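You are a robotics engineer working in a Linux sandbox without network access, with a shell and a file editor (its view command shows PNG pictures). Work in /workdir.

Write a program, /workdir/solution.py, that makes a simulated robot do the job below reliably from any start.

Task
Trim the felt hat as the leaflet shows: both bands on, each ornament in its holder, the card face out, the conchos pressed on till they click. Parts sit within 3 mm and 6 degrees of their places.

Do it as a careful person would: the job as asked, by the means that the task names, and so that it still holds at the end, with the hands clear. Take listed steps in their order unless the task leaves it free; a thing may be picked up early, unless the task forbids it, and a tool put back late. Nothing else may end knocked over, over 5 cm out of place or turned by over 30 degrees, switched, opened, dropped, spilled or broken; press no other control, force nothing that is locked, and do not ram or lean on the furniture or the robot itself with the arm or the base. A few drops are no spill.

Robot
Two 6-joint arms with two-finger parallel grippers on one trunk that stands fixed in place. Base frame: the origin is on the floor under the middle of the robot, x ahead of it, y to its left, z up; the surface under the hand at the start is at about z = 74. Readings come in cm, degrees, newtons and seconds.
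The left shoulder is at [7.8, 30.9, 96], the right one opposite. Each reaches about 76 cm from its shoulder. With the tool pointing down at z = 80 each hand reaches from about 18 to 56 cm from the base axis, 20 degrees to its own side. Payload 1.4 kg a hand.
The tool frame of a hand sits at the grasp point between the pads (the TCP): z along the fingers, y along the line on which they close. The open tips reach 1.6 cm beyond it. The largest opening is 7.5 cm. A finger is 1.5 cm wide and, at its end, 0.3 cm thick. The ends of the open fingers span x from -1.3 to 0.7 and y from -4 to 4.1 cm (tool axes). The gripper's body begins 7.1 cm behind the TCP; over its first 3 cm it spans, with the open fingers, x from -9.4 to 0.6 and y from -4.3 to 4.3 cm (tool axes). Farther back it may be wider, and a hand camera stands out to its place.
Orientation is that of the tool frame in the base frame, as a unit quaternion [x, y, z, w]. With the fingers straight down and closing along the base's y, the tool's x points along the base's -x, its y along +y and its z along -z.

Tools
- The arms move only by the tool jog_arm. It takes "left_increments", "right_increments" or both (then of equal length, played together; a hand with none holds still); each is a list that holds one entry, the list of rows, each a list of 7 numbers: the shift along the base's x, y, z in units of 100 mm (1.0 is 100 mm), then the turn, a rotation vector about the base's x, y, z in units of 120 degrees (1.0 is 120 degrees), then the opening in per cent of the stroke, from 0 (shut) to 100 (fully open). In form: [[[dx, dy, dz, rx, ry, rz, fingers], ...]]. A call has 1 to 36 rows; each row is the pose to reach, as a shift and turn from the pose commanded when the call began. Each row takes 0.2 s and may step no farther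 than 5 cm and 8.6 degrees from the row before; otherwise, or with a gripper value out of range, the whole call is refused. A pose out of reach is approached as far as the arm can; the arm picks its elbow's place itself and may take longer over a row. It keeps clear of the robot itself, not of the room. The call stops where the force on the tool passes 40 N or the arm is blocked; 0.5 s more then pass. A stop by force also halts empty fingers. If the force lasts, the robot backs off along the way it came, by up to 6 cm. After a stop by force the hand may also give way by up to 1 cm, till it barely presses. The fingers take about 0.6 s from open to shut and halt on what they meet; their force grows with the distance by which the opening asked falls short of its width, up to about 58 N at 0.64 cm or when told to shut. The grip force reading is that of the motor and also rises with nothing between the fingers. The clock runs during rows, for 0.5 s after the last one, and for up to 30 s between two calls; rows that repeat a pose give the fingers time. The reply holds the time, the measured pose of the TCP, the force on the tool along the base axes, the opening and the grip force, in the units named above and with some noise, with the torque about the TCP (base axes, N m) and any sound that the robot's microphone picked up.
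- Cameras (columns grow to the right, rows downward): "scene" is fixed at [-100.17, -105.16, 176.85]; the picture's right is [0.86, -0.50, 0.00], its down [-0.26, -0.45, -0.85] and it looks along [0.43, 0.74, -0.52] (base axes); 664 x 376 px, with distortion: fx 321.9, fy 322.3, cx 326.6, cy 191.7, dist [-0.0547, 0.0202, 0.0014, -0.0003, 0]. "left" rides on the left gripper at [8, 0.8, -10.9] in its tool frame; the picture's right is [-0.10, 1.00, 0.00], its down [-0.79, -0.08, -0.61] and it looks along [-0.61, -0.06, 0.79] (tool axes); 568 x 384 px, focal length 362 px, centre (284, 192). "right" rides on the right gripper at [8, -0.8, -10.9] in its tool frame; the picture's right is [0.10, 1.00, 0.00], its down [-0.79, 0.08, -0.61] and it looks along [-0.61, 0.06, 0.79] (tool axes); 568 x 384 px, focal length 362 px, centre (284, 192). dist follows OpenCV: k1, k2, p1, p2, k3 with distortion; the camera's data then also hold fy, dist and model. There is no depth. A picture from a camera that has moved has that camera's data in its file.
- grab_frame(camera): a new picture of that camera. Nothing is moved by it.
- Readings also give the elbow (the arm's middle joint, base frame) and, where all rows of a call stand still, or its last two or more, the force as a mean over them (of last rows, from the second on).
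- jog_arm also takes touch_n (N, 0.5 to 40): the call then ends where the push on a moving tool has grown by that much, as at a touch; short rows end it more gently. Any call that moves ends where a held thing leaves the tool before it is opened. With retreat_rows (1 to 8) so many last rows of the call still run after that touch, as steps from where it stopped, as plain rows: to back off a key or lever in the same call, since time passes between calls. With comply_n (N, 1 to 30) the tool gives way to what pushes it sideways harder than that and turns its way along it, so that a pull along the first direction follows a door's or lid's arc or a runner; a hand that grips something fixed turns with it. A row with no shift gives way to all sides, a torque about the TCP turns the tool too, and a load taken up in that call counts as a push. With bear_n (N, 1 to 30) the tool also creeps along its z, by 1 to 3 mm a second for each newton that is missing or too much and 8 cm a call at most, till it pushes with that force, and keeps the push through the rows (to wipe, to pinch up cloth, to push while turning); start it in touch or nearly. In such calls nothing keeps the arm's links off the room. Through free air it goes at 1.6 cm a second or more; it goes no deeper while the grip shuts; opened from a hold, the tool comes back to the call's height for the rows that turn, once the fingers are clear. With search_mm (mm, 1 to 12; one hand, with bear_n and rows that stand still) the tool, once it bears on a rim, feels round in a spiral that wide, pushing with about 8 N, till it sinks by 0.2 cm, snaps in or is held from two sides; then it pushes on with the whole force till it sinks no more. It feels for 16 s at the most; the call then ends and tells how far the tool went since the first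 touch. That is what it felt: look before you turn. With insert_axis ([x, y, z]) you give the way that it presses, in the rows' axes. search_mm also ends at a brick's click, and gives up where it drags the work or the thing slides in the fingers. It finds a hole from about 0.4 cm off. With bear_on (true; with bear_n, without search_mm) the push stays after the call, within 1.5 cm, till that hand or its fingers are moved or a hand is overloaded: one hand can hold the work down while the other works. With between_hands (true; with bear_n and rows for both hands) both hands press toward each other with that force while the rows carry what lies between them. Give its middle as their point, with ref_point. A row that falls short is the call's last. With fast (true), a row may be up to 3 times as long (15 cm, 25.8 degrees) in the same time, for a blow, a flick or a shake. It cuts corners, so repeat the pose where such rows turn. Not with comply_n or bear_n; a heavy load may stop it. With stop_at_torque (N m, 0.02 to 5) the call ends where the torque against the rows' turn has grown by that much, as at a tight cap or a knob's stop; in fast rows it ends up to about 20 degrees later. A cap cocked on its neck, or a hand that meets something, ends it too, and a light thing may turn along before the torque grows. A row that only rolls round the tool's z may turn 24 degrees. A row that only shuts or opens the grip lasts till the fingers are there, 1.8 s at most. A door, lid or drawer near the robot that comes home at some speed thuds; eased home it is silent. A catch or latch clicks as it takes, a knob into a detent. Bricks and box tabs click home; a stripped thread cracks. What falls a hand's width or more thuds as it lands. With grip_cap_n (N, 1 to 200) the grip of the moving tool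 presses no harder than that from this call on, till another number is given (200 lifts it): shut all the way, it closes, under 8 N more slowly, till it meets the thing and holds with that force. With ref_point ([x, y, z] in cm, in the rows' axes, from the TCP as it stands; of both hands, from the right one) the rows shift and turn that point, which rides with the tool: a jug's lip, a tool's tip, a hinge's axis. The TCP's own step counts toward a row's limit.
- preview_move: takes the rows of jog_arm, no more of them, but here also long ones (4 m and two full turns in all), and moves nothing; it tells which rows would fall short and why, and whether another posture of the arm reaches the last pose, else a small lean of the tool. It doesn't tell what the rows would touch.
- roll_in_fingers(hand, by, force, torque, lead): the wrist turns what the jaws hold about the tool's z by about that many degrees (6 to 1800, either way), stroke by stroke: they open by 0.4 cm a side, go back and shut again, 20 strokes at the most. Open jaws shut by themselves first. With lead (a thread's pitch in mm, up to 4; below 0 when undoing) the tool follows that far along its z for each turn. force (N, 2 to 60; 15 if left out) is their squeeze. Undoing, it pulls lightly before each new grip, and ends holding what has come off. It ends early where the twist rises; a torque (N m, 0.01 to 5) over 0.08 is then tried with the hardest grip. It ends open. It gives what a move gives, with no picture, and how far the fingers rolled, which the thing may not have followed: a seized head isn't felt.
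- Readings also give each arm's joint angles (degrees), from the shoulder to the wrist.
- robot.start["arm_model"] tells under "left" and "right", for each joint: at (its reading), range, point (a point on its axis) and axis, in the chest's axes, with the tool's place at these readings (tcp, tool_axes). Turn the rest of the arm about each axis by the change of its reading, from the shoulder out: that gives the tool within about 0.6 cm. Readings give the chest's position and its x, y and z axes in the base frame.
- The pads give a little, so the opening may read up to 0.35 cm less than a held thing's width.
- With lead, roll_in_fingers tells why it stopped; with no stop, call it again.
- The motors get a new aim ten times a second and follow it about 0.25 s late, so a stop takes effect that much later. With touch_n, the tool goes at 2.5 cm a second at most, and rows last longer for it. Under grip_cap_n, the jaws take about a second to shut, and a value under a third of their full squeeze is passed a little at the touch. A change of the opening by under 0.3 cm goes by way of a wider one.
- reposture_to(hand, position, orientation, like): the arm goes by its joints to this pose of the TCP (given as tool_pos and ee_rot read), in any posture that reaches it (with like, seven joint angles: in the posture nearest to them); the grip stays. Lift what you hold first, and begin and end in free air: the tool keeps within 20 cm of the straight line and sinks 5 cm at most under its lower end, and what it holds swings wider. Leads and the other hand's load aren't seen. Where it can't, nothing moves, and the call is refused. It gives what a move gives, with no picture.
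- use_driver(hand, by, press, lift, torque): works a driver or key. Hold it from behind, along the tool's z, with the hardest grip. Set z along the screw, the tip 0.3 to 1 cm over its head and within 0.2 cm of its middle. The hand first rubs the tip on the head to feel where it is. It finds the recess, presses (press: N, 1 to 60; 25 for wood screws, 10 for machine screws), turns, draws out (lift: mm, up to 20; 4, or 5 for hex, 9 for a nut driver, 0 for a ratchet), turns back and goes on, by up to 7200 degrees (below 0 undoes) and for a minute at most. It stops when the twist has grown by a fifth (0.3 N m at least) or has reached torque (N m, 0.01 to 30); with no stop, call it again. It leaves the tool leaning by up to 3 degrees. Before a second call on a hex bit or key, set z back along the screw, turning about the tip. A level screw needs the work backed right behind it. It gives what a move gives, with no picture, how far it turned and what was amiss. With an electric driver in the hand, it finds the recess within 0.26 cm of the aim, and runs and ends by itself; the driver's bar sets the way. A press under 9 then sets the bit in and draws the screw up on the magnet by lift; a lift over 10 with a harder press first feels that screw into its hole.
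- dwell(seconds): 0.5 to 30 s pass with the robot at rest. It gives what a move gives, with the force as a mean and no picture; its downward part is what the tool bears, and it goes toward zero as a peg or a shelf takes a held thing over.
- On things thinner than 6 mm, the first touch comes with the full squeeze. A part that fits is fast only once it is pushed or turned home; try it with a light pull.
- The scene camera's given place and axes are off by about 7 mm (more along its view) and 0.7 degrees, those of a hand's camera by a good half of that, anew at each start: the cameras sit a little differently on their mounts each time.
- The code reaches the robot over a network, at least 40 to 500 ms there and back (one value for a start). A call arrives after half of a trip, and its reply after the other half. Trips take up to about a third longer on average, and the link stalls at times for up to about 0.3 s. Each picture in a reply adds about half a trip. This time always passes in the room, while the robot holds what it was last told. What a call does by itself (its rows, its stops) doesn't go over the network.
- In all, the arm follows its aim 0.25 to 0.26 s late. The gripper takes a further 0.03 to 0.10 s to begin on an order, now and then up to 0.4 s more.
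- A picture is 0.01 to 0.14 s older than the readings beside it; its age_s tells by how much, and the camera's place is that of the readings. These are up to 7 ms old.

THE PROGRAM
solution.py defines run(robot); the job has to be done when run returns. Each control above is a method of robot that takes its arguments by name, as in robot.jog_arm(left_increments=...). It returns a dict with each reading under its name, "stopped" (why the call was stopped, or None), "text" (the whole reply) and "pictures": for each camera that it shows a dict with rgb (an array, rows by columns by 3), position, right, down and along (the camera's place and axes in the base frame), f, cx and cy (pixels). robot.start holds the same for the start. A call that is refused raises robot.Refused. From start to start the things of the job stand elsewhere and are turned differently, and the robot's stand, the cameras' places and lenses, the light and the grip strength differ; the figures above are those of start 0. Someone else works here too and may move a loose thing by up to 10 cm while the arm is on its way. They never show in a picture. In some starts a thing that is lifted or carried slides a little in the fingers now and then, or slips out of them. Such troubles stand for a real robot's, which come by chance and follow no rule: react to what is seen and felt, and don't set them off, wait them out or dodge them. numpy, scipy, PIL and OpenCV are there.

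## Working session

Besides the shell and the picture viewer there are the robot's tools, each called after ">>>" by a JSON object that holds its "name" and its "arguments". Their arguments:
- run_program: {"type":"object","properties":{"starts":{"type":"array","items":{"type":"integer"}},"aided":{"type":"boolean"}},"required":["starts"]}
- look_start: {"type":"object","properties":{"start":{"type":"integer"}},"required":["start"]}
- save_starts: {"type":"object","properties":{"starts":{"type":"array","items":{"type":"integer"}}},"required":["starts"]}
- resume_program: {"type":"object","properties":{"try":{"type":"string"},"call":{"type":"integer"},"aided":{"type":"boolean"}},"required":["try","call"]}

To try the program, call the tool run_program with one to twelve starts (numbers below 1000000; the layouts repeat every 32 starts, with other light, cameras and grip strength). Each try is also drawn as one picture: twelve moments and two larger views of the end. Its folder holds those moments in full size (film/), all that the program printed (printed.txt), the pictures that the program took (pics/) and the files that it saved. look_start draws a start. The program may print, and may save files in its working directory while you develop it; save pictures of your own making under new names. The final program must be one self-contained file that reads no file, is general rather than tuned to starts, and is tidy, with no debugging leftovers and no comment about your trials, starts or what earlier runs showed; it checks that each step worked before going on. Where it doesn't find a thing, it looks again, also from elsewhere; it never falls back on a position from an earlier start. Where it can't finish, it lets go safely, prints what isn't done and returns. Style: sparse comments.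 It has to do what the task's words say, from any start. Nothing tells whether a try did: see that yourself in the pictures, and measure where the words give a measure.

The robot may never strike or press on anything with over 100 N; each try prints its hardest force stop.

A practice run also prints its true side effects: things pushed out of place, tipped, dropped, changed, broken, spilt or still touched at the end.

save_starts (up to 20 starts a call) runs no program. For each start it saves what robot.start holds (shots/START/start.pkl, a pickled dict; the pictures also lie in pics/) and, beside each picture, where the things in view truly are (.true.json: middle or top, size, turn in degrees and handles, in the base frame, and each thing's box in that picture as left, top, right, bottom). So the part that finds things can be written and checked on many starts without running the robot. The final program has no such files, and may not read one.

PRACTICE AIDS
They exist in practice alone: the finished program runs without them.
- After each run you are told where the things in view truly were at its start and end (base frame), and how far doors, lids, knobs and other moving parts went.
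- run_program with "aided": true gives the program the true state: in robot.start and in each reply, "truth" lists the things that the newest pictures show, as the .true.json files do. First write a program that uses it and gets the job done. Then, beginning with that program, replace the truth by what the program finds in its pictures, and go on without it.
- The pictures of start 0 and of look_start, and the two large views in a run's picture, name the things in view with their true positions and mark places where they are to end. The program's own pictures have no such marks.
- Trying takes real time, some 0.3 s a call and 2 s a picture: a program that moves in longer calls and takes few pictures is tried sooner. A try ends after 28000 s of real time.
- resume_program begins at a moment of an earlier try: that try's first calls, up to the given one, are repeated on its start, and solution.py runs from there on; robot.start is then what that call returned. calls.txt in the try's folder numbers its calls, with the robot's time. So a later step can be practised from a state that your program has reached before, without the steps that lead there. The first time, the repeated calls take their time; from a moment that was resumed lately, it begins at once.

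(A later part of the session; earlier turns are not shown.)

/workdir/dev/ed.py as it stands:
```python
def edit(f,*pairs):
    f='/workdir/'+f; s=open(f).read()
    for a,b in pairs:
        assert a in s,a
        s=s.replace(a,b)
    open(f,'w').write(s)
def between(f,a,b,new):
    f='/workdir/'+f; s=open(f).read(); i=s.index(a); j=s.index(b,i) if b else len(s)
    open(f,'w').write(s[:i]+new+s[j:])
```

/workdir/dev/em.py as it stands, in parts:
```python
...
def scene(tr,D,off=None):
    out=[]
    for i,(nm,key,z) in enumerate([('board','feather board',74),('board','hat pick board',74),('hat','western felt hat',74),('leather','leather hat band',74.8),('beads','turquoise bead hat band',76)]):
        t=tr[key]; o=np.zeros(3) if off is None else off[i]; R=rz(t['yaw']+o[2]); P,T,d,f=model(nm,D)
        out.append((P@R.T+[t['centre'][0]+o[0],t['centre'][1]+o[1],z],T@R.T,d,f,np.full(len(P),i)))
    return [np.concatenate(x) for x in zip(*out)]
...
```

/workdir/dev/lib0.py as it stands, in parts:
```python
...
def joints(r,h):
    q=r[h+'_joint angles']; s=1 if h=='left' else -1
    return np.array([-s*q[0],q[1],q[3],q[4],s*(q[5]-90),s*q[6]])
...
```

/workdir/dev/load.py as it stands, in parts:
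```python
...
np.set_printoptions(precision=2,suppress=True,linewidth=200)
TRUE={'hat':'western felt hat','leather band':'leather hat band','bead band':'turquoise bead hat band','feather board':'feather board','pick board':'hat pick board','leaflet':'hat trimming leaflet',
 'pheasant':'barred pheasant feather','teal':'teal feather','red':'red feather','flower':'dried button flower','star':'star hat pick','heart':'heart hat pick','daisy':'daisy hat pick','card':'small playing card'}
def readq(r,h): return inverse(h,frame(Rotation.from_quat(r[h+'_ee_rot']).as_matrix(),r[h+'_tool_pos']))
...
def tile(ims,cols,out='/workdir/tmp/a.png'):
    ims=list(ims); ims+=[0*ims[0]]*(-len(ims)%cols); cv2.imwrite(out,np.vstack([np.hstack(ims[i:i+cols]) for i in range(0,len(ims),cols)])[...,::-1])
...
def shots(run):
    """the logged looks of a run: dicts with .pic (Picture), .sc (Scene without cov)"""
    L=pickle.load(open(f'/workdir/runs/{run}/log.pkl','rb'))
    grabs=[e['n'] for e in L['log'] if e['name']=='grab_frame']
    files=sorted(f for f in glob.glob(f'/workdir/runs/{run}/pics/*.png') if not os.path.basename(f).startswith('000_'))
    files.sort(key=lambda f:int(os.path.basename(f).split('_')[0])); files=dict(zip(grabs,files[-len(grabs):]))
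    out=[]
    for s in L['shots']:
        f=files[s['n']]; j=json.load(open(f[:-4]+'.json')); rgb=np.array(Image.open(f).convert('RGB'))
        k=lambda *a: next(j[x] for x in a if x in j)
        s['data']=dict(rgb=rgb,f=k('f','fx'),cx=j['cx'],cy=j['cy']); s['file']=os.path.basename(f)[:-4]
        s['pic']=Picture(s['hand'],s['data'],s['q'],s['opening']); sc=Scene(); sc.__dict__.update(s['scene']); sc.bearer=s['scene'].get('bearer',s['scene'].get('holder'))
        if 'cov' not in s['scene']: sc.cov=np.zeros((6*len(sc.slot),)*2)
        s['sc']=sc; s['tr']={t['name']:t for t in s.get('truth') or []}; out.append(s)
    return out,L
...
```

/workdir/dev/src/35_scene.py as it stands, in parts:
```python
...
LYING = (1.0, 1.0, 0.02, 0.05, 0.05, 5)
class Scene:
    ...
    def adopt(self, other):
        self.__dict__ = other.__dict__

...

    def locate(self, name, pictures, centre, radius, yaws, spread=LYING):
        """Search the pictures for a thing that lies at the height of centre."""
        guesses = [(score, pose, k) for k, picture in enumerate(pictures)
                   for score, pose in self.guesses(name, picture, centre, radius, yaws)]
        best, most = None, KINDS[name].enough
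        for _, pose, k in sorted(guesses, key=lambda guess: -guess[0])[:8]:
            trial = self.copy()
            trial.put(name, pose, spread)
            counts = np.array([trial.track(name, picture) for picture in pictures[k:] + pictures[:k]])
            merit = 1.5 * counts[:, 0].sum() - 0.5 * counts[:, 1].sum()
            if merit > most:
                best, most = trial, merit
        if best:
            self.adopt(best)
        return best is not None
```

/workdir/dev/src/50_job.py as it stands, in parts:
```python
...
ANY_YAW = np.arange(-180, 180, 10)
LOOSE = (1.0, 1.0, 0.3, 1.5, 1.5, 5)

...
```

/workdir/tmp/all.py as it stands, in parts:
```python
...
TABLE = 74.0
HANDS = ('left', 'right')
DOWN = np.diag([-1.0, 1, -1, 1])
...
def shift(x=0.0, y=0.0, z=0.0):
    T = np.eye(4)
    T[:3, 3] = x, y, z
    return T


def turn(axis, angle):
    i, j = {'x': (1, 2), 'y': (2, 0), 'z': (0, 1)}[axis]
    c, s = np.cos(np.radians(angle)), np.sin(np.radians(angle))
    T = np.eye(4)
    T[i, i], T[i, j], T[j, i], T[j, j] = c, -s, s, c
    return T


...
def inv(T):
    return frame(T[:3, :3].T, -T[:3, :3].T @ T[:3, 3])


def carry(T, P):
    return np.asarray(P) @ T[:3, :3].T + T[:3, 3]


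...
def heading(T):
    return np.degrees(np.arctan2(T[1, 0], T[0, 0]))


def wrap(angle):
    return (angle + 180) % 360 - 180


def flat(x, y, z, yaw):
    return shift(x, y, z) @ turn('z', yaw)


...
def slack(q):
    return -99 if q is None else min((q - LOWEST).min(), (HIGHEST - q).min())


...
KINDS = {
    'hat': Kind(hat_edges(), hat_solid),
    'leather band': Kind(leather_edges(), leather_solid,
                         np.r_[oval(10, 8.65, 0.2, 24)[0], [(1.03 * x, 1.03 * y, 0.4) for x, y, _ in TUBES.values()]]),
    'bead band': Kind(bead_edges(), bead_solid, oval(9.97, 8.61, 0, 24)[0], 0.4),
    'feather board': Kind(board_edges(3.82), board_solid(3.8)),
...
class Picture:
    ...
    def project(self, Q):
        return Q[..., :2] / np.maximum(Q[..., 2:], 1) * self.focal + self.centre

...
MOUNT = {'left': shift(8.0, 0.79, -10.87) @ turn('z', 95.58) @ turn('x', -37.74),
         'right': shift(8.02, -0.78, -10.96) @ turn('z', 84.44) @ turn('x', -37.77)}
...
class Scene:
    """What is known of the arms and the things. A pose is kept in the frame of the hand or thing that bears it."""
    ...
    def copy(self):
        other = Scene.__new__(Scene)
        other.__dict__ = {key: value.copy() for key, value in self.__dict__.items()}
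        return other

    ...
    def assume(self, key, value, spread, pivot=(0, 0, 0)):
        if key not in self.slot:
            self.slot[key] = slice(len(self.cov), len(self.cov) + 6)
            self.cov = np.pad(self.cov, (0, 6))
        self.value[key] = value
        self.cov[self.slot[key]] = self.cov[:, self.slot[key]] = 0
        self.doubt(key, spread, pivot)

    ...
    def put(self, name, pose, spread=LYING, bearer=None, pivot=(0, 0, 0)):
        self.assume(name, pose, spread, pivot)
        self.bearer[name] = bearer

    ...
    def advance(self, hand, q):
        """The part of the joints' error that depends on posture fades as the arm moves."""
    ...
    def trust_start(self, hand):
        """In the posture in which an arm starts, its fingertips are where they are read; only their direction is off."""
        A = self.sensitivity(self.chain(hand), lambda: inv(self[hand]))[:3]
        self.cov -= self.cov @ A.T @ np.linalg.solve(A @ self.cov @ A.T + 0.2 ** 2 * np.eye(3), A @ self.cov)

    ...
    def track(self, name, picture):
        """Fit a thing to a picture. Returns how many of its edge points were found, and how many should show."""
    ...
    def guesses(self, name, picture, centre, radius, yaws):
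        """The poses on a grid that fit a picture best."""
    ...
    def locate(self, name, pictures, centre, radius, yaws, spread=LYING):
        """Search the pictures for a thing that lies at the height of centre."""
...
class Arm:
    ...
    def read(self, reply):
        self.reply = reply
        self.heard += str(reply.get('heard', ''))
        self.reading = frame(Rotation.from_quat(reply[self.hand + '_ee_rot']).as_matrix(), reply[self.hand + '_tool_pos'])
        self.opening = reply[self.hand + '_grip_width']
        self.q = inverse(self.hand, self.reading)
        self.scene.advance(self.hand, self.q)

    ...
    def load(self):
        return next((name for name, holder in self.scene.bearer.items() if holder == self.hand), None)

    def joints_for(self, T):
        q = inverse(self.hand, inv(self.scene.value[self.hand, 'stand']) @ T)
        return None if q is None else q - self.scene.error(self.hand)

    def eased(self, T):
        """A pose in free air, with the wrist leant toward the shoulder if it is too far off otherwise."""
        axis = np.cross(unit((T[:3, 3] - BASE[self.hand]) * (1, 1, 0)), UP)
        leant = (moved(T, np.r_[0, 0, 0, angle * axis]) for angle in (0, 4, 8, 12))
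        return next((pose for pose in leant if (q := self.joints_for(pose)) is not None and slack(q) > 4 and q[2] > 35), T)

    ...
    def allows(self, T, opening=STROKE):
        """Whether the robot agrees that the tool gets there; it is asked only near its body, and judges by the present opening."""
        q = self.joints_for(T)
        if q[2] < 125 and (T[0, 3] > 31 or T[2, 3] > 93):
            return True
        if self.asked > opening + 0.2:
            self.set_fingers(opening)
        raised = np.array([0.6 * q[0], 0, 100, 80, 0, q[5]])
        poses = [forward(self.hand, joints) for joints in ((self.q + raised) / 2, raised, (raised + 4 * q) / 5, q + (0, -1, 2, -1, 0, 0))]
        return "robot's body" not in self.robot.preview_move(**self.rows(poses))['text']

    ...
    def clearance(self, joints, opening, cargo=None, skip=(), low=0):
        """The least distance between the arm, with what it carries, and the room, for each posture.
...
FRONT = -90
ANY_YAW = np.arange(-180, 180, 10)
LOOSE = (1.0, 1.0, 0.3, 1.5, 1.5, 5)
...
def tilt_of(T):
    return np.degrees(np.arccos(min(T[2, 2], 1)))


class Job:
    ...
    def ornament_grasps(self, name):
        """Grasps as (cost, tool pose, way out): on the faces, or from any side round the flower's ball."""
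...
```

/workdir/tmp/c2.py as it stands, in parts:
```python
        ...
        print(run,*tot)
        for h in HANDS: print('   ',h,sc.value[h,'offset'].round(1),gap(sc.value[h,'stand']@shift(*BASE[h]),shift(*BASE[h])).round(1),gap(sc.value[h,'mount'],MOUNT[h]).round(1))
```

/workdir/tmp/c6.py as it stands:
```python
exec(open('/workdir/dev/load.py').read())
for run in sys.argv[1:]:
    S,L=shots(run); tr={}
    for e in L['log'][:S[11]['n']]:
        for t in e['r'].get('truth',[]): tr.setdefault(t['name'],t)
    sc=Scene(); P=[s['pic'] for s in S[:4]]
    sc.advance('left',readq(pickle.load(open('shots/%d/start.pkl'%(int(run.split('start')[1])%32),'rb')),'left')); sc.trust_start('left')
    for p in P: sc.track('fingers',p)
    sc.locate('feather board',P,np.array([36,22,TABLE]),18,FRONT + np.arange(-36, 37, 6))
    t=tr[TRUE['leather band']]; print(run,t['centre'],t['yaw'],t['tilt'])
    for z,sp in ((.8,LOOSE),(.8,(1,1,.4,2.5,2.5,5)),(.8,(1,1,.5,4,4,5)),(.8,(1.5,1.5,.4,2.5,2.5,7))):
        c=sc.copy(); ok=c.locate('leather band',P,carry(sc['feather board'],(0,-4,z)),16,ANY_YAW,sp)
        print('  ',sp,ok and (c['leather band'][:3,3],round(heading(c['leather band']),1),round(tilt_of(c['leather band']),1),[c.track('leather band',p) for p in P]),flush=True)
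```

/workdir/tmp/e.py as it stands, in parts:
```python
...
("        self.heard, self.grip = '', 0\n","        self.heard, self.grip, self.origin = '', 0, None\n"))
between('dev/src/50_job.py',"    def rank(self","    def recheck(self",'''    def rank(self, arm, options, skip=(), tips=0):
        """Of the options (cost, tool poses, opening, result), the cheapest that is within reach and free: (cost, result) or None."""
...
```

```bash
cd /workdir; cat > tmp/c7.py <<'E'
exec(open('/workdir/dev/load.py').read())
for run in sys.argv[1:]:
    S,L=shots(run); tr={}
    sc=Scene(); P=[s['pic'] for s in S[:4]]
    sc.advance('left',readq(pickle.load(open('shots/%d/start.pkl'%(int(run.split('start')[1])%32),'rb')),'left')); sc.trust_start('left')
    for p in P: sc.track('fingers',p)
    sc.locate('feather board',P,np.array([36,22,TABLE]),18,FRONT + np.arange(-36, 37, 6))
    name='leather band'
    G=[(score, pose, k) for k, p in enumerate(P) for score, pose in sc.guesses(name, p, carry(sc['feather board'],(0,-4,.8)), 16, ANY_YAW)]
    for score,pose,k in sorted(G,key=lambda g:-g[0])[:10]:
        t=sc.copy(); t.put(name,pose,(1,1,.4,2.5,2.5,5)); print(run,round(score,1),k,pose[:2,3],round(heading(pose)),[t.track(name,p) for p in P[k:]+P[:k]],t[name][:3,3],round(heading(t[name])),round(tilt_of(t[name]),1))
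    tile([np.array(s['data']['rgb']) for s in S[:4]],2)
E
export OMP_NUM_THREADS=1; timeout 570 python3 tmp/c7.py 032_start134; grep -n "enough" dev/src/*.py
```

```text
032_start134 10.0 0 [25.39 29.35] 110 [(86, 188), (0, 179), (0, 203), (0, 256)] [25.07 29.28 74.95] 112 0.8
032_start134 7.1 3 [23.59 27.55] -10 [(57, 117), (0, 114), (0, 124), (0, 114)] [23.42 27.14 74.37] -7 3.3
032_start134 7.1 1 [23.59 27.55] -10 [(0, 137), (0, 117), (57, 117), (0, 114)] [23.42 27.14 74.37] -7 3.3
032_start134 6.9 3 [27.19 32.05] -40 [(0, 205), (0, 130), (0, 178), (0, 139)] [27.19 32.05 74.8 ] -40 0.0
032_start134 6.7 2 [25.39 28.45] 80 [(80, 174), (0, 239), (0, 208), (0, 186)] [25.18 28.39 75.33] 80 2.5
032_start134 6.3 3 [25.39 28.45] 80 [(0, 240), (0, 205), (0, 185), (80, 174)] [25.18 28.39 75.33] 80 2.5
032_start134 6.3 3 [26.29 29.35] -60 [(0, 194), (0, 116), (0, 142), (0, 128)] [26.29 29.35 74.8 ] -60 0.0
032_start134 6.0 0 [25.39 28.45] 80 [(0, 205), (0, 185), (80, 174), (0, 239)] [25.18 28.39 75.33] 80 2.5
032_start134 5.6 0 [23.59 27.55] -10 [(0, 117), (0, 137), (0, 117), (57, 117)] [23.42 27.14 74.37] -7 3.3
032_start134 5.4 1 [25.39 29.35] -90 [(68, 138), (83, 148), (0, 183), (79, 87)] [25.42 29.09 74.74] -88 3.7
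dev/src/25_shapes.py:68:    def __init__(self, edges, solid, points=((0, 0, 0),), radius=0.2, enough=40):
dev/src/25_shapes.py:69:        self.edges, self.solid, self.enough = edges, solid, enough
dev/src/25_shapes.py:77:    kind = Kind(np.vstack(edges), ornament_solid(neck, width, depth, length), points, enough=14)
dev/src/25_shapes.py:92:    'leaflet': Kind(leaflet_edges(), leaflet_solid, enough=25),
dev/src/35_scene.py:270:        best, most = None, KINDS[name].enough
dev/src/60_concho.py:42:                if found >= KINDS[name].enough:
dev/src/60_concho.py:68:        if found < KINDS[name].enough:
```

View /workdir/tmp/a.png

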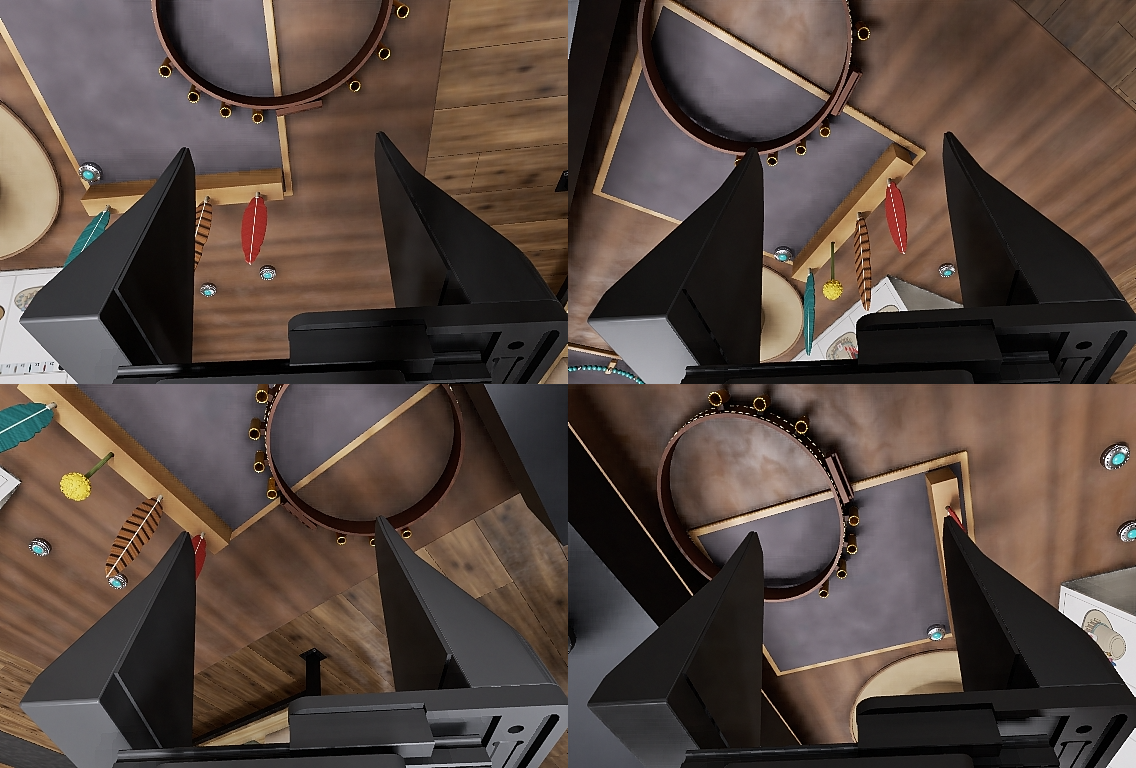

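```bash
cd /workdir; python3 - <<'E'
import sys; sys.path.insert(0,'dev')
from ed import *
between('dev/src/35_scene.py',"    def locate(",None,'''    def locate(self, name, pictures, centre, radius, yaws, spread=LYING):
        """Search the pictures for a thing that lies at the height of centre. A poor fit is tried again in other turns."""
        def fit(pose, k):
            trial = self.copy()
            trial.put(name, pose, spread)
            found, expected = np.sum([trial.track(name, picture) for picture in pictures[k:] + pictures[:k]], 0)
            return 1.5 * found - 0.5 * expected, found / max(expected, 1), k, trial

        guesses = sorted(((score, pose, k) for k, picture in enumerate(pictures)
                          for score, pose in self.guesses(name, picture, centre, radius, yaws)), key=lambda guess: -guess[0])
        fits = [fit(pose, k) for _, pose, k in guesses[:8]]
        _, share, k, trial = max(fits, key=lambda fit: fit[1])
        if share < 0.72:
            fits += [fit(flat(*trial[name][:2, 3], centre[2], heading(trial[name]) + angle), k)
                     for angle in (0, 8, -8, 17, -17, 180, 171, 189) if np.abs(wrap(yaws - heading(trial[name]) - angle)).min() < 6]
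        merit, _, _, trial = max(fits, key=lambda fit: fit[0])
        if merit > KINDS[name].enough:
            self.adopt(trial)
        return merit > KINDS[name].enough
''')
edit('dev/src/50_job.py',("LOOSE = (1.0, 1.0, 0.3, 1.5, 1.5, 5)","LOOSE = (1.0, 1.0, 0.4, 2.2, 2.2, 5)"))
E
sed -i 's/for z,sp in .*/for z,sp in ((.8,LOOSE),):/' tmp/c6.py
export OMP_NUM_THREADS=1; (timeout 570 python3 tmp/c6.py 032_start134 031_start73 > tmp/o1 &  timeout 570 python3 tmp/c6.py 028_start38 032_start145 > tmp/o2; wait); cat tmp/o1 tmp/o2; sed -n 222,335p runs/032_start148/trace.txt | grep -v "check\|found" | cut -c1-170 | head -60
```

```text
032_start134 [26.0, 30.2, 76.2] 94.0 4
   (1.0, 1.0, 0.4, 2.2, 2.2, 5) False
031_start73 [27.0, 24.2, 76.2] -83.0 0
   (1.0, 1.0, 0.4, 2.2, 2.2, 5) (array([27.61, 24.05, 74.79]), np.float64(-83.6), np.float64(0.2), [(111, 132), (143, 185), (121, 150), (148, 200)])
028_start38 [26.0, 30.2, 76.2] 94.0 4
   (1.0, 1.0, 0.4, 2.2, 2.2, 5) (array([25.44, 28.85, 74.73]), np.float64(94.5), np.float64(3.6), [(161, 209), (127, 177), (175, 217), (183, 243)])
032_start145 [33.8, 26.9, 76.2] -173.0 0
   (1.0, 1.0, 0.4, 2.2, 2.2, 5) (array([33.68, 26.24, 74.8 ]), np.float64(-173.9), np.float64(0.2), [(198, 223), (222, 263), (196, 225), (205, 259)])
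[591 1179s] release daisy [-0.03 -0.06  0.15 -0.4  -0.27 -0.01] | [10.44 -2.29  4.4 ] 18.00 0 75.00
[597 1190s] sight daisy feather 0/12 leather 45/74 pick bo 0/37 daisy 34/39 hat 29/35 [-0.01 -0.07  0.01 -2.28 -0.27  0.35] | [10.44 -2.29  4.1 ] 18.00 1 74.80
[597 1190s] DONE daisy | [10.44 -2.29  4.1 ] 18.00 1 74.80
[600 1204s] look None feather 13/13 leather 12/22 hat 22/25
[602 1208s] drag [0.15 0.08] [ 0.  0. -7.] 0.24 (-5.30 -2.20 2.30)
[603 1209s] drag [0.17 0.07] [ 0.27  0.14 -7.  ] 0.16 (-0.20 0.70 8.90)
[604 1211s] drag [0.24 0.47] [-1.04  4.07 -7.  ] 0.22 (-3.10 -9.00 8.70)
[605 1212s] drag [0.37 0.12] [-0.62  4.92 -7.  ] 0.24 (-3.10 -7.80 9.50)
[606 1214s] drag [0.26 0.36] [ 0.05  5.14 -7.  ] 0.30 (-3.60 -9.20 8.50)
[607 1215s] drag [0.31 0.05] [ 0.51  5.79 -7.  ] 0.30 (-4.00 -7.10 7.40)
[608 1217s] drag [ 0.11 -0.18] [ 1.07  5.89 -7.  ] 0.26 (-1.20 -6.80 6.80)
[609 1218s] stroke right -81.81 -89.67 [ 38.67 -17.49] ((41.40 -18.60 79.60) -80.00 0 (74.00 85.20))
[621 1261s] look None feather 0/9 leather 17/36 hat 22/25
[624 1267s] drag [ 0.19 -0.17] [ 0.  0. -7.] 0.33 (-5.60 4.90 3.90)
[625 1268s] drag [-0.   -0.33] [ 0.35 -0.31 -7.  ] 0.24 (-7.30 6.00 8.00)
[626 1270s] drag [-0.12 -0.05] [-1.32  3.99 -7.  ] 0.32 (5.50 -7.60 7.20)
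[627 1271s] drag [-0.14  0.29] [-1.54  3.89 -7.  ] 0.35 (3.10 -4.90 6.10)
[628 1273s] drag [-0.11  0.48] [-1.79  4.41 -7.  ] 0.27 (1.90 -6.00 11.20)
[629 1274s] drag [-0.26  0.76] [-1.99  5.28 -7.  ] 0.39 (3.50 -9.80 7.10)
[630 1276s] drag [-0.2   0.69] [-2.46  6.64 -7.  ] 0.27 (-4.70 -2.10 10.70)
[631 1277s] drag [-0.17  0.66] [-2.82  7.88 -7.  ] 0.25 (0.80 -7.30 13.30)
[632 1278s] drag [-0.2   0.64] [-3.13  9.07 -7.  ] 0.24 (-5.30 -3.40 11.70)
[633 1279s] stroke left -80.07 -89.81 [ 39.08 -18.6 ] ((41.30 -18.60 79.60) -81.00 0 (74.00 85.20))
[645 1322s] look None feather 0/9 leather 21/43 hat 20/24
[648 1327s] drag [ 0.09 -0.07] [ 0.  0. -7.] 0.47 (6.90 -6.90 0.40)
[649 1329s] drag [-0.04 -0.26] [ 0.15 -0.13 -7.  ] 0.31 (-6.40 5.80 6.70)
[650 1330s] drag [-0.11 -0.02] [-1.42  3.95 -7.  ] 0.36 (1.90 -4.10 6.40)
[651 1332s] drag [-0.16  0.34] [-1.62  3.92 -7.  ] 0.38 (4.50 -6.70 6.10)
[652 1333s] drag [-0.21  0.56] [-1.9   4.54 -7.  ] 0.41 (6.10 -9.50 6.10)
[653 1335s] drag [-0.25  0.55] [-2.28  5.54 -7.  ] 0.42 (-0.80 -5.00 6.20)
[654 1336s] drag [-0.16  0.39] [-2.72  6.54 -7.  ] 0.27 (2.60 -7.20 12.90)
[655 1337s] stroke left -80.28 -90.13 [ 38.96 -18.29] ((41.30 -18.40 79.60) -81.00 0 (74.00 85.20))
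[667 1384s] look None feather 0/10 leather 24/36 hat 22/26
[669 1389s] drag [ 0.33 -0.09] [ 0.  0. -7.] 0.28 (0.20 0.50 6.90)
[670 1390s] drag [ 0.09 -0.27] [ 0.59 -0.16 -7.  ] 0.21 (-6.50 6.10 8.70)
[671 1391s] drag [-0.05 -0.03] [-1.81  3.79 -7.  ] 0.30 (6.50 -5.80 7.60)
[672 1393s] drag [-0.09  0.23] [-1.9   3.74 -7.  ] 0.33 (5.60 -7.60 7.00)
[673 1394s] drag [-0.2   0.43] [-2.07  4.15 -7.  ] 0.36 (5.10 -8.20 6.50)
[674 1396s] drag [-0.18  0.65] [-2.42  4.92 -7.  ] 0.37 (5.10 -8.20 6.00)
[675 1397s] drag [-0.2   0.57] [-2.74  6.09 -7.  ] 0.25 (-5.60 -0.90 10.10)
[676 1398s] drag [-0.2   0.54] [-3.09  7.13 -7.  ] 0.23 (-5.50 -1.30 11.20)
[677 1399s] drag [-0.22  0.55] [-3.46  8.09 -7.  ] 0.33 (3.60 -8.60 7.70)
[678 1401s] stroke left -80.49 -89.87 [ 38.87 -18.27] ((41.30 -18.30 79.60) -81.00 0 (74.00 85.20))
[690 1452s] look None feather 0/9 leather 24/36 hat 21/24
[693 1457s] drag [-0.03 -0.24] [ 0.  0. -7.] 0.72 (0.70 -0.50 1.40)
[694 1458s] drag [ 0.11 -0.24] [-0.06 -0.44 -7.  ] 0.23 (-5.60 6.60 8.50)
[695 1460s] drag [-0.28 -0.31] [-1.85  3.77 -7.  ] 0.25 (5.20 -7.10 7.60)
[696 1461s] drag [-0.09  0.1 ] [-2.36  3.21 -7.  ] 0.20 (0.60 -1.30 12.30)
[697 1463s] drag [-0.25  0.31] [-2.52  3.39 -7.  ] 0.31 (5.40 -7.10 5.60)
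[698 1464s] drag [-0.25  0.4 ] [-2.96  3.95 -7.  ] 0.23 (1.50 -4.00 11.50)
[699 1466s] stroke left -80.60 -89.51 [ 39.25 -18.2 ] ((41.30 -18.30 79.60) -81.00 0 (74.00 85.20))
[711 1510s] look None feather 0/9 leather 19/42 hat 22/25
[713 1514s] drag [ 0.32 -0.17] [ 0.  0. -7.] 0.30 (1.70 -0.50 6.50)
[714 1516s] drag [ 0.1  -0.37] [ 0.58 -0.31 -7.  ] 0.24 (-6.60 6.20 7.70)
[715 1517s] drag [ 0.01 -0.1 ] [-1.76  3.81 -7.  ] 0.28 (5.20 -6.60 6.00)
[716 1518s] drag [-0.02  0.1 ] [-1.75  3.63 -7.  ] 0.19 (1.50 -2.90 12.50)
[717 1520s] drag [-0.13  0.36] [-1.78  3.8  -7.  ] 0.35 (3.30 -7.10 6.30)
[718 1521s] drag [-0.11  0.48] [-2.02  4.45 -7.  ] 0.23 (1.70 -5.50 11.50)
[719 1523s] stroke left -80.66 -89.28 [ 39.1  -18.33] ((41.30 -18.30 79.60) -81.00 0 (74.00 85.20))
[731 1569s] look None feather 0/9 leather 23/36 hat 20/24
```

```bash
cd /workdir; python3 - <<'E'
import sys; sys.path.insert(0,'dev')
from ed import *
edit('dev/load.py',("        s['sc']=sc;","        for h in HANDS:\n            if (h,'stand') not in sc.slot: sc.assume((h,'stand'),np.eye(4),(.01,)*6)\n        s['sc']=sc;"))
open('dev/load.py','a').write('''
def revive(run,n):
    """a Job as it was at call n of a run (no robot)"""
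    S,L=shots(run); s=[s for s in S if s['n']<=n][-1]; k=int(run.split('start')[1])%32
    class R: start=pickle.load(open('/workdir/shots/%d/start.pkl'%(k if k!=5 else 37),'rb'))
    job=Job(R); job.scene.adopt(s['sc'].copy()); Arm.allows=lambda *a:True
    for h,a in job.arms.items():
        a.q=job.scene.joints[h]
        a.picture=[t for t in S if t['n']<=n and t['hand']==h][-1]['pic']
    return job,S,L
trace=lambda *a:None
tc=tru=lambda *a:None
''')
E
cat > tmp/e1.py <<'E'
exec(open('/workdir/dev/load.py').read())
job,S,L=revive('032_start148',877); sc=job.scene; arm=job.arms['left']; name='teal'
print(sc['teal'][:3,3],job.seat('teal')[:3,3],heading(sc['hat']),heading(sc['leather band']),sc.value['left','offset'])
for (cost,grasp,out) in job.ornament_grasps(name):
    if abs(heading(grasp))>90: continue
    eye=grasp@MOUNT['left']
    row=[]
    for spin in (0,25,-25):
        rack=sc[name]@turn('z',spin); row.append(min(slack(arm.joints_for(T)) for T in [rack @ grasp, rack @ shift(z=3.6) @ grasp, arm.eased(rack @ shift(*out) @ grasp)]))
    seat=job.seat(name); lv=min(slack(arm.joints_for(T)) for T in [seat @ grasp, arm.eased(seat @ shift(*out) @ grasp)])
    tw=[min(slack(arm.joints_for(seat@turn('z',t)@shift(z=z)@grasp)) for z in (0,2.5,5.2)) for t in (0,20,-20,40,-40)]
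    if max(row)>-5: print(round(grasp[2,3],1),round(heading(grasp)),round(tilt_of(grasp@DOWN)*np.sign(grasp[0,2])),np.round(row),round(lv),np.round(tw),round(arm.picture.project(inv(eye)[:3, 3])[1]),arm.clearance([arm.joints_for(seat@grasp)],.8,None,[name]) if lv>0 else '')
print()
for (cost,grasp,out) in job.ornament_grasps(name):
    if abs(heading(grasp))<90: continue
    eye=grasp@MOUNT['left']
    row=[]
    for spin in (0,25,-25):
        rack=sc[name]@turn('z',spin); row.append(min(slack(arm.joints_for(T)) for T in [rack @ grasp, rack @ shift(z=3.6) @ grasp, arm.eased(rack @ shift(*out) @ grasp)]))
    seat=job.seat(name); lv=min(slack(arm.joints_for(T)) for T in [seat @ grasp, arm.eased(seat @ shift(*out) @ grasp)])
    tw=[min(slack(arm.joints_for(seat@turn('z',t)@shift(z=z)@grasp)) for z in (0,2.5,5.2)) for t in (0,20,-20,40,-40)]
    if max(row)>-5: print(round(grasp[2,3],1),round(heading(grasp)),round(tilt_of(grasp@DOWN)*np.sign(grasp[0,2])),np.round(row),round(lv),np.round(tw),round(arm.picture.project(inv(eye)[:3, 3])[1]),arm.clearance([arm.joints_for(seat@grasp)],.8,None,[name]) if lv>0 else '')
E
export OMP_NUM_THREADS=1; timeout 300 python3 tmp/e1.py; sed -n 60,106p dev/src/25_shapes.py
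```

```text
[54.4   4.14 74.75] [34.9  -9.04 74.68] -85.48067931476976 -84.29629444277037 [ 0.2   0.32 -0.46  0.08  0.32  1.55]

12.8 180 35 [-99.   7. -99.] 21 [21. 19. 22. 16.  0.] -69 [0.01]
12.8 180 40 [-99.  25. -99.] 22 [22. 19. 24. 16. -0.] -93 [0.01]
10.8 180 35 [-99.  18. -99.] 21 [21. 19. 22. 16.  6.] -37 [-0.1]
10.8 180 40 [-99.  26. -99.] 22 [22. 19. 24. 16.  5.] -56 [-0.1]
8.8 180 30 [-99.   5. -99.] 19 [19. 18. 20. 16. 11.] 11 [-0.44]
8.8 180 35 [-99.  24. -99.] 21 [21. 19. 22. 16. 11.] -3 [-0.43]
8.8 180 40 [-99.  26. -99.] 22 [22. 19. 24. 16. 10.] -17 [-0.42]
    """The platform and the shoulders, with the margin that the robot keeps from them."""
    shoulders = slab(np.hypot(P[..., 0] - 6, np.abs(P[..., 1]) - 30) - 6, P, 0, 103)
    return np.minimum(box(P, (-30, -38, 79.5), (14, 38, 85)), shoulders) - 2.6


class Kind:
    """A thing's edges, its solid, balls that stand for it while it is carried, and the edge points that prove it."""

    def __init__(self, edges, solid, points=((0, 0, 0),), radius=0.2, enough=40):
        self.edges, self.solid, self.enough = edges, solid, enough
        self.balls = np.c_[points, np.full(len(points), radius)]
        self.middle = (edges[:, :3].min(0) + edges[:, :3].max(0)) / 2
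        self.extent = np.linalg.norm(edges[:, :3] - self.middle, axis=1).max() + 1.5


def ornament(edges, neck, width, depth, length):
    points = [(x, 0, z) for z in np.arange(0.2, length, 0.9) for x in ((0,) if z < neck else (0.2 - width, 0, width - 0.2))]
    kind = Kind(np.vstack(edges), ornament_solid(neck, width, depth, length), points, enough=14)
    kind.neck, kind.depth, kind.length = neck, depth, length
    return kind


FEATHERS = {'red': 13.2, 'teal': 14.3, 'pheasant': 15.6}
PICKS = {'star': rosette(5, 1.17, 0.62), 'heart': heart(), 'daisy': rosette(8, 1.08, 0.85)}
CONCHOS = ('concho 1', 'concho 2', 'concho 3')
KINDS = {
    'hat': Kind(hat_edges(), hat_solid),
    'leather band': Kind(leather_edges(), leather_solid,
                         np.r_[oval(10, 8.65, 0.2, 24)[0], [(1.03 * x, 1.03 * y, 0.4) for x, y, _ in TUBES.values()]]),
    'bead band': Kind(bead_edges(), bead_solid, oval(9.97, 8.61, 0, 24)[0], 0.4),
    'feather board': Kind(board_edges(3.82), board_solid(3.8)),
    'pick board': Kind(board_edges(3.02), pick_board_solid),
    'leaflet': Kind(leaflet_edges(), leaflet_solid, enough=25),
    'card': ornament([card_edges()], 0, 1.9, 0.05, 6),
    'flower': ornament([ball((0, 0, 10), 1.08, 'flower', 10), stem(8.8)], 9, 1.05, 1.05, 11),
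    **{name: ornament([feather_edges(name, length)], 4.2, 1.2, 0.1, length) for name, length in FEATHERS.items()},
    **{name: ornament([plate(outline, 0.28, name, 2), stem(5.5)], 5.7, 1.05, 0.3, outline[:, 1].max())
       for name, outline in PICKS.items()},
    **{name: Kind(concho_edges(), concho_solid, oval(0.8, 0.8, 0.4, 6)[0], 0.4, 10)
       for name in CONCHOS}}
RACKS = {'red': ('feather board', -8.7), 'pheasant': ('feather board', -2.9), 'flower': ('feather board', 2.9),
         'teal': ('feather board', 8.7), 'card': ('pick board', -8.7), 'heart': ('pick board', -2.9),
         'daisy': ('pick board', 2.9), 'star': ('pick board', 8.7)}
SEATS = {'leather band': ('hat', shift(z=0.47)), 'bead band': ('hat', shift(z=3.72)),
         'card': ('leather band', flat(0.645, -9.44, 0.25, 1)),
         **{name: ('leather band', flat(x, y, 0.25, yaw)) for name, (x, y, yaw) in TUBES.items()}}
```

```bash
cd /workdir; cat > tmp/p1.py <<'E'
exec(open('/workdir/dev/load.py').read())
L=pickle.load(open('runs/031_start73/log.pkl','rb'))
import collections,re
P=[e for e in L['log'] if e['name']=='preview_move' and e['n']>52]
print(collections.Counter((list(e['kw'])[0][0],re.sub(r'[-\d.]+','#',e['r']['text'])[:260]) for e in P).most_common(6))
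print([ (e['n'],e['name']) for e in L['log'] if e['name']!='preview_move' and 50<e['n']])
E
python3 tmp/p1.py; cat > tmp/c8.py <<'E'
exec(open('/workdir/dev/load.py').read())
run='032_start134'
S,L=shots(run); sc=Scene(); P=[s['pic'] for s in S[:4]]
sc.advance('left',readq(pickle.load(open('shots/6/start.pkl','rb')),'left')); sc.trust_start('left')
for p in P: sc.track('fingers',p)
sc.locate('feather board',P,np.array([36,22,TABLE]),18,FRONT + np.arange(-36, 37, 6))
name='leather band'
for yaw in (86,90,94,98,102):
  for k in range(4):
    t=sc.copy(); t.put(name,flat(25.3,29.3,74.8,yaw),LOOSE); print(yaw,k,[t.track(name,p) for p in P[k:]+P[:k]],t[name][:3,3],round(heading(t[name])),round(tilt_of(t[name]),1))
E
OMP_NUM_THREADS=1 timeout 500 python3 tmp/c8.py
```

```text
[(('r', 'every row is in reach'), 642), (('l', 'every row is in reach'), 20), (('r', 'right hand would fall short: row #, # (row #: joint # at its end (# is at the shoulder); short by # cm and # degrees; another posture of the arm reaches the last pose)'), 18), (('l', 'left hand would fall short: row #, # (row #: the arm would meet the other arm; short by # cm and # degrees; no clear posture reaches the last pose from here; it does with the tool turned by [#, #, #] degrees about the base axes)'), 4), (('l', 'left hand would fall short: row # (row #: the arm would meet the other arm; short by # cm and # degrees; no clear posture reaches the last pose from here; it does with the tool turned by [#, #, #] degrees about the base axes)'), 2)]
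[(51, 'jog_arm'), (52, 'grab_frame'), (53, 'jog_arm'), (56, 'jog_arm'), (83, 'jog_arm'), (88, 'jog_arm')]
86 0 [(168, 195), (142, 176), (163, 200), (197, 243)] [25.42 29.15 74.75] 94 3.6
86 1 [(0, 186), (0, 187), (208, 253), (178, 207)] [25.4  29.15 74.78] 94 3.7
86 2 [(0, 187), (208, 253), (178, 207), (148, 177)] [25.41 29.19 74.78] 94 3.7
86 3 [(209, 255), (178, 207), (148, 177), (159, 199)] [25.42 29.14 74.77] 94 3.8
90 0 [(175, 206), (141, 175), (163, 200), (197, 243)] [25.44 29.14 74.76] 94 3.7
90 1 [(144, 178), (161, 199), (200, 244), (180, 207)] [25.43 29.14 74.77] 94 3.8
90 2 [(161, 197), (197, 243), (179, 208), (150, 177)] [25.44 29.15 74.76] 94 3.7
90 3 [(199, 244), (179, 207), (149, 175), (163, 200)] [25.43 29.12 74.77] 94 3.8
94 0 [(176, 207), (143, 176), (163, 200), (199, 244)] [25.45 29.12 74.75] 95 3.6
94 1 [(144, 176), (160, 198), (196, 243), (178, 207)] [25.45 29.12 74.76] 95 3.7
94 2 [(162, 193), (197, 243), (179, 207), (149, 176)] [25.45 29.13 74.76] 95 3.7
94 3 [(198, 244), (180, 207), (148, 174), (163, 199)] [25.45 29.11 74.77] 94 3.8
98 0 [(178, 208), (139, 175), (163, 200), (197, 243)] [25.46 29.11 74.75] 95 3.6
98 1 [(145, 177), (163, 198), (196, 243), (178, 207)] [25.46 29.11 74.76] 95 3.7
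98 2 [(164, 199), (199, 244), (179, 207), (149, 177)] [25.46 29.12 74.76] 95 3.7
98 3 [(207, 252), (180, 207), (148, 176), (165, 200)] [25.46 29.09 74.77] 95 3.8
102 0 [(175, 205), (139, 175), (164, 200), (198, 244)] [25.48 29.1  74.75] 95 3.6
102 1 [(144, 178), (164, 196), (196, 244), (179, 207)] [25.47 29.09 74.76] 95 3.7
102 2 [(164, 200), (198, 245), (179, 207), (149, 176)] [25.47 29.11 74.76] 95 3.7
102 3 [(198, 243), (180, 207), (149, 175), (162, 200)] [25.47 29.08 74.77] 95 3.8
```

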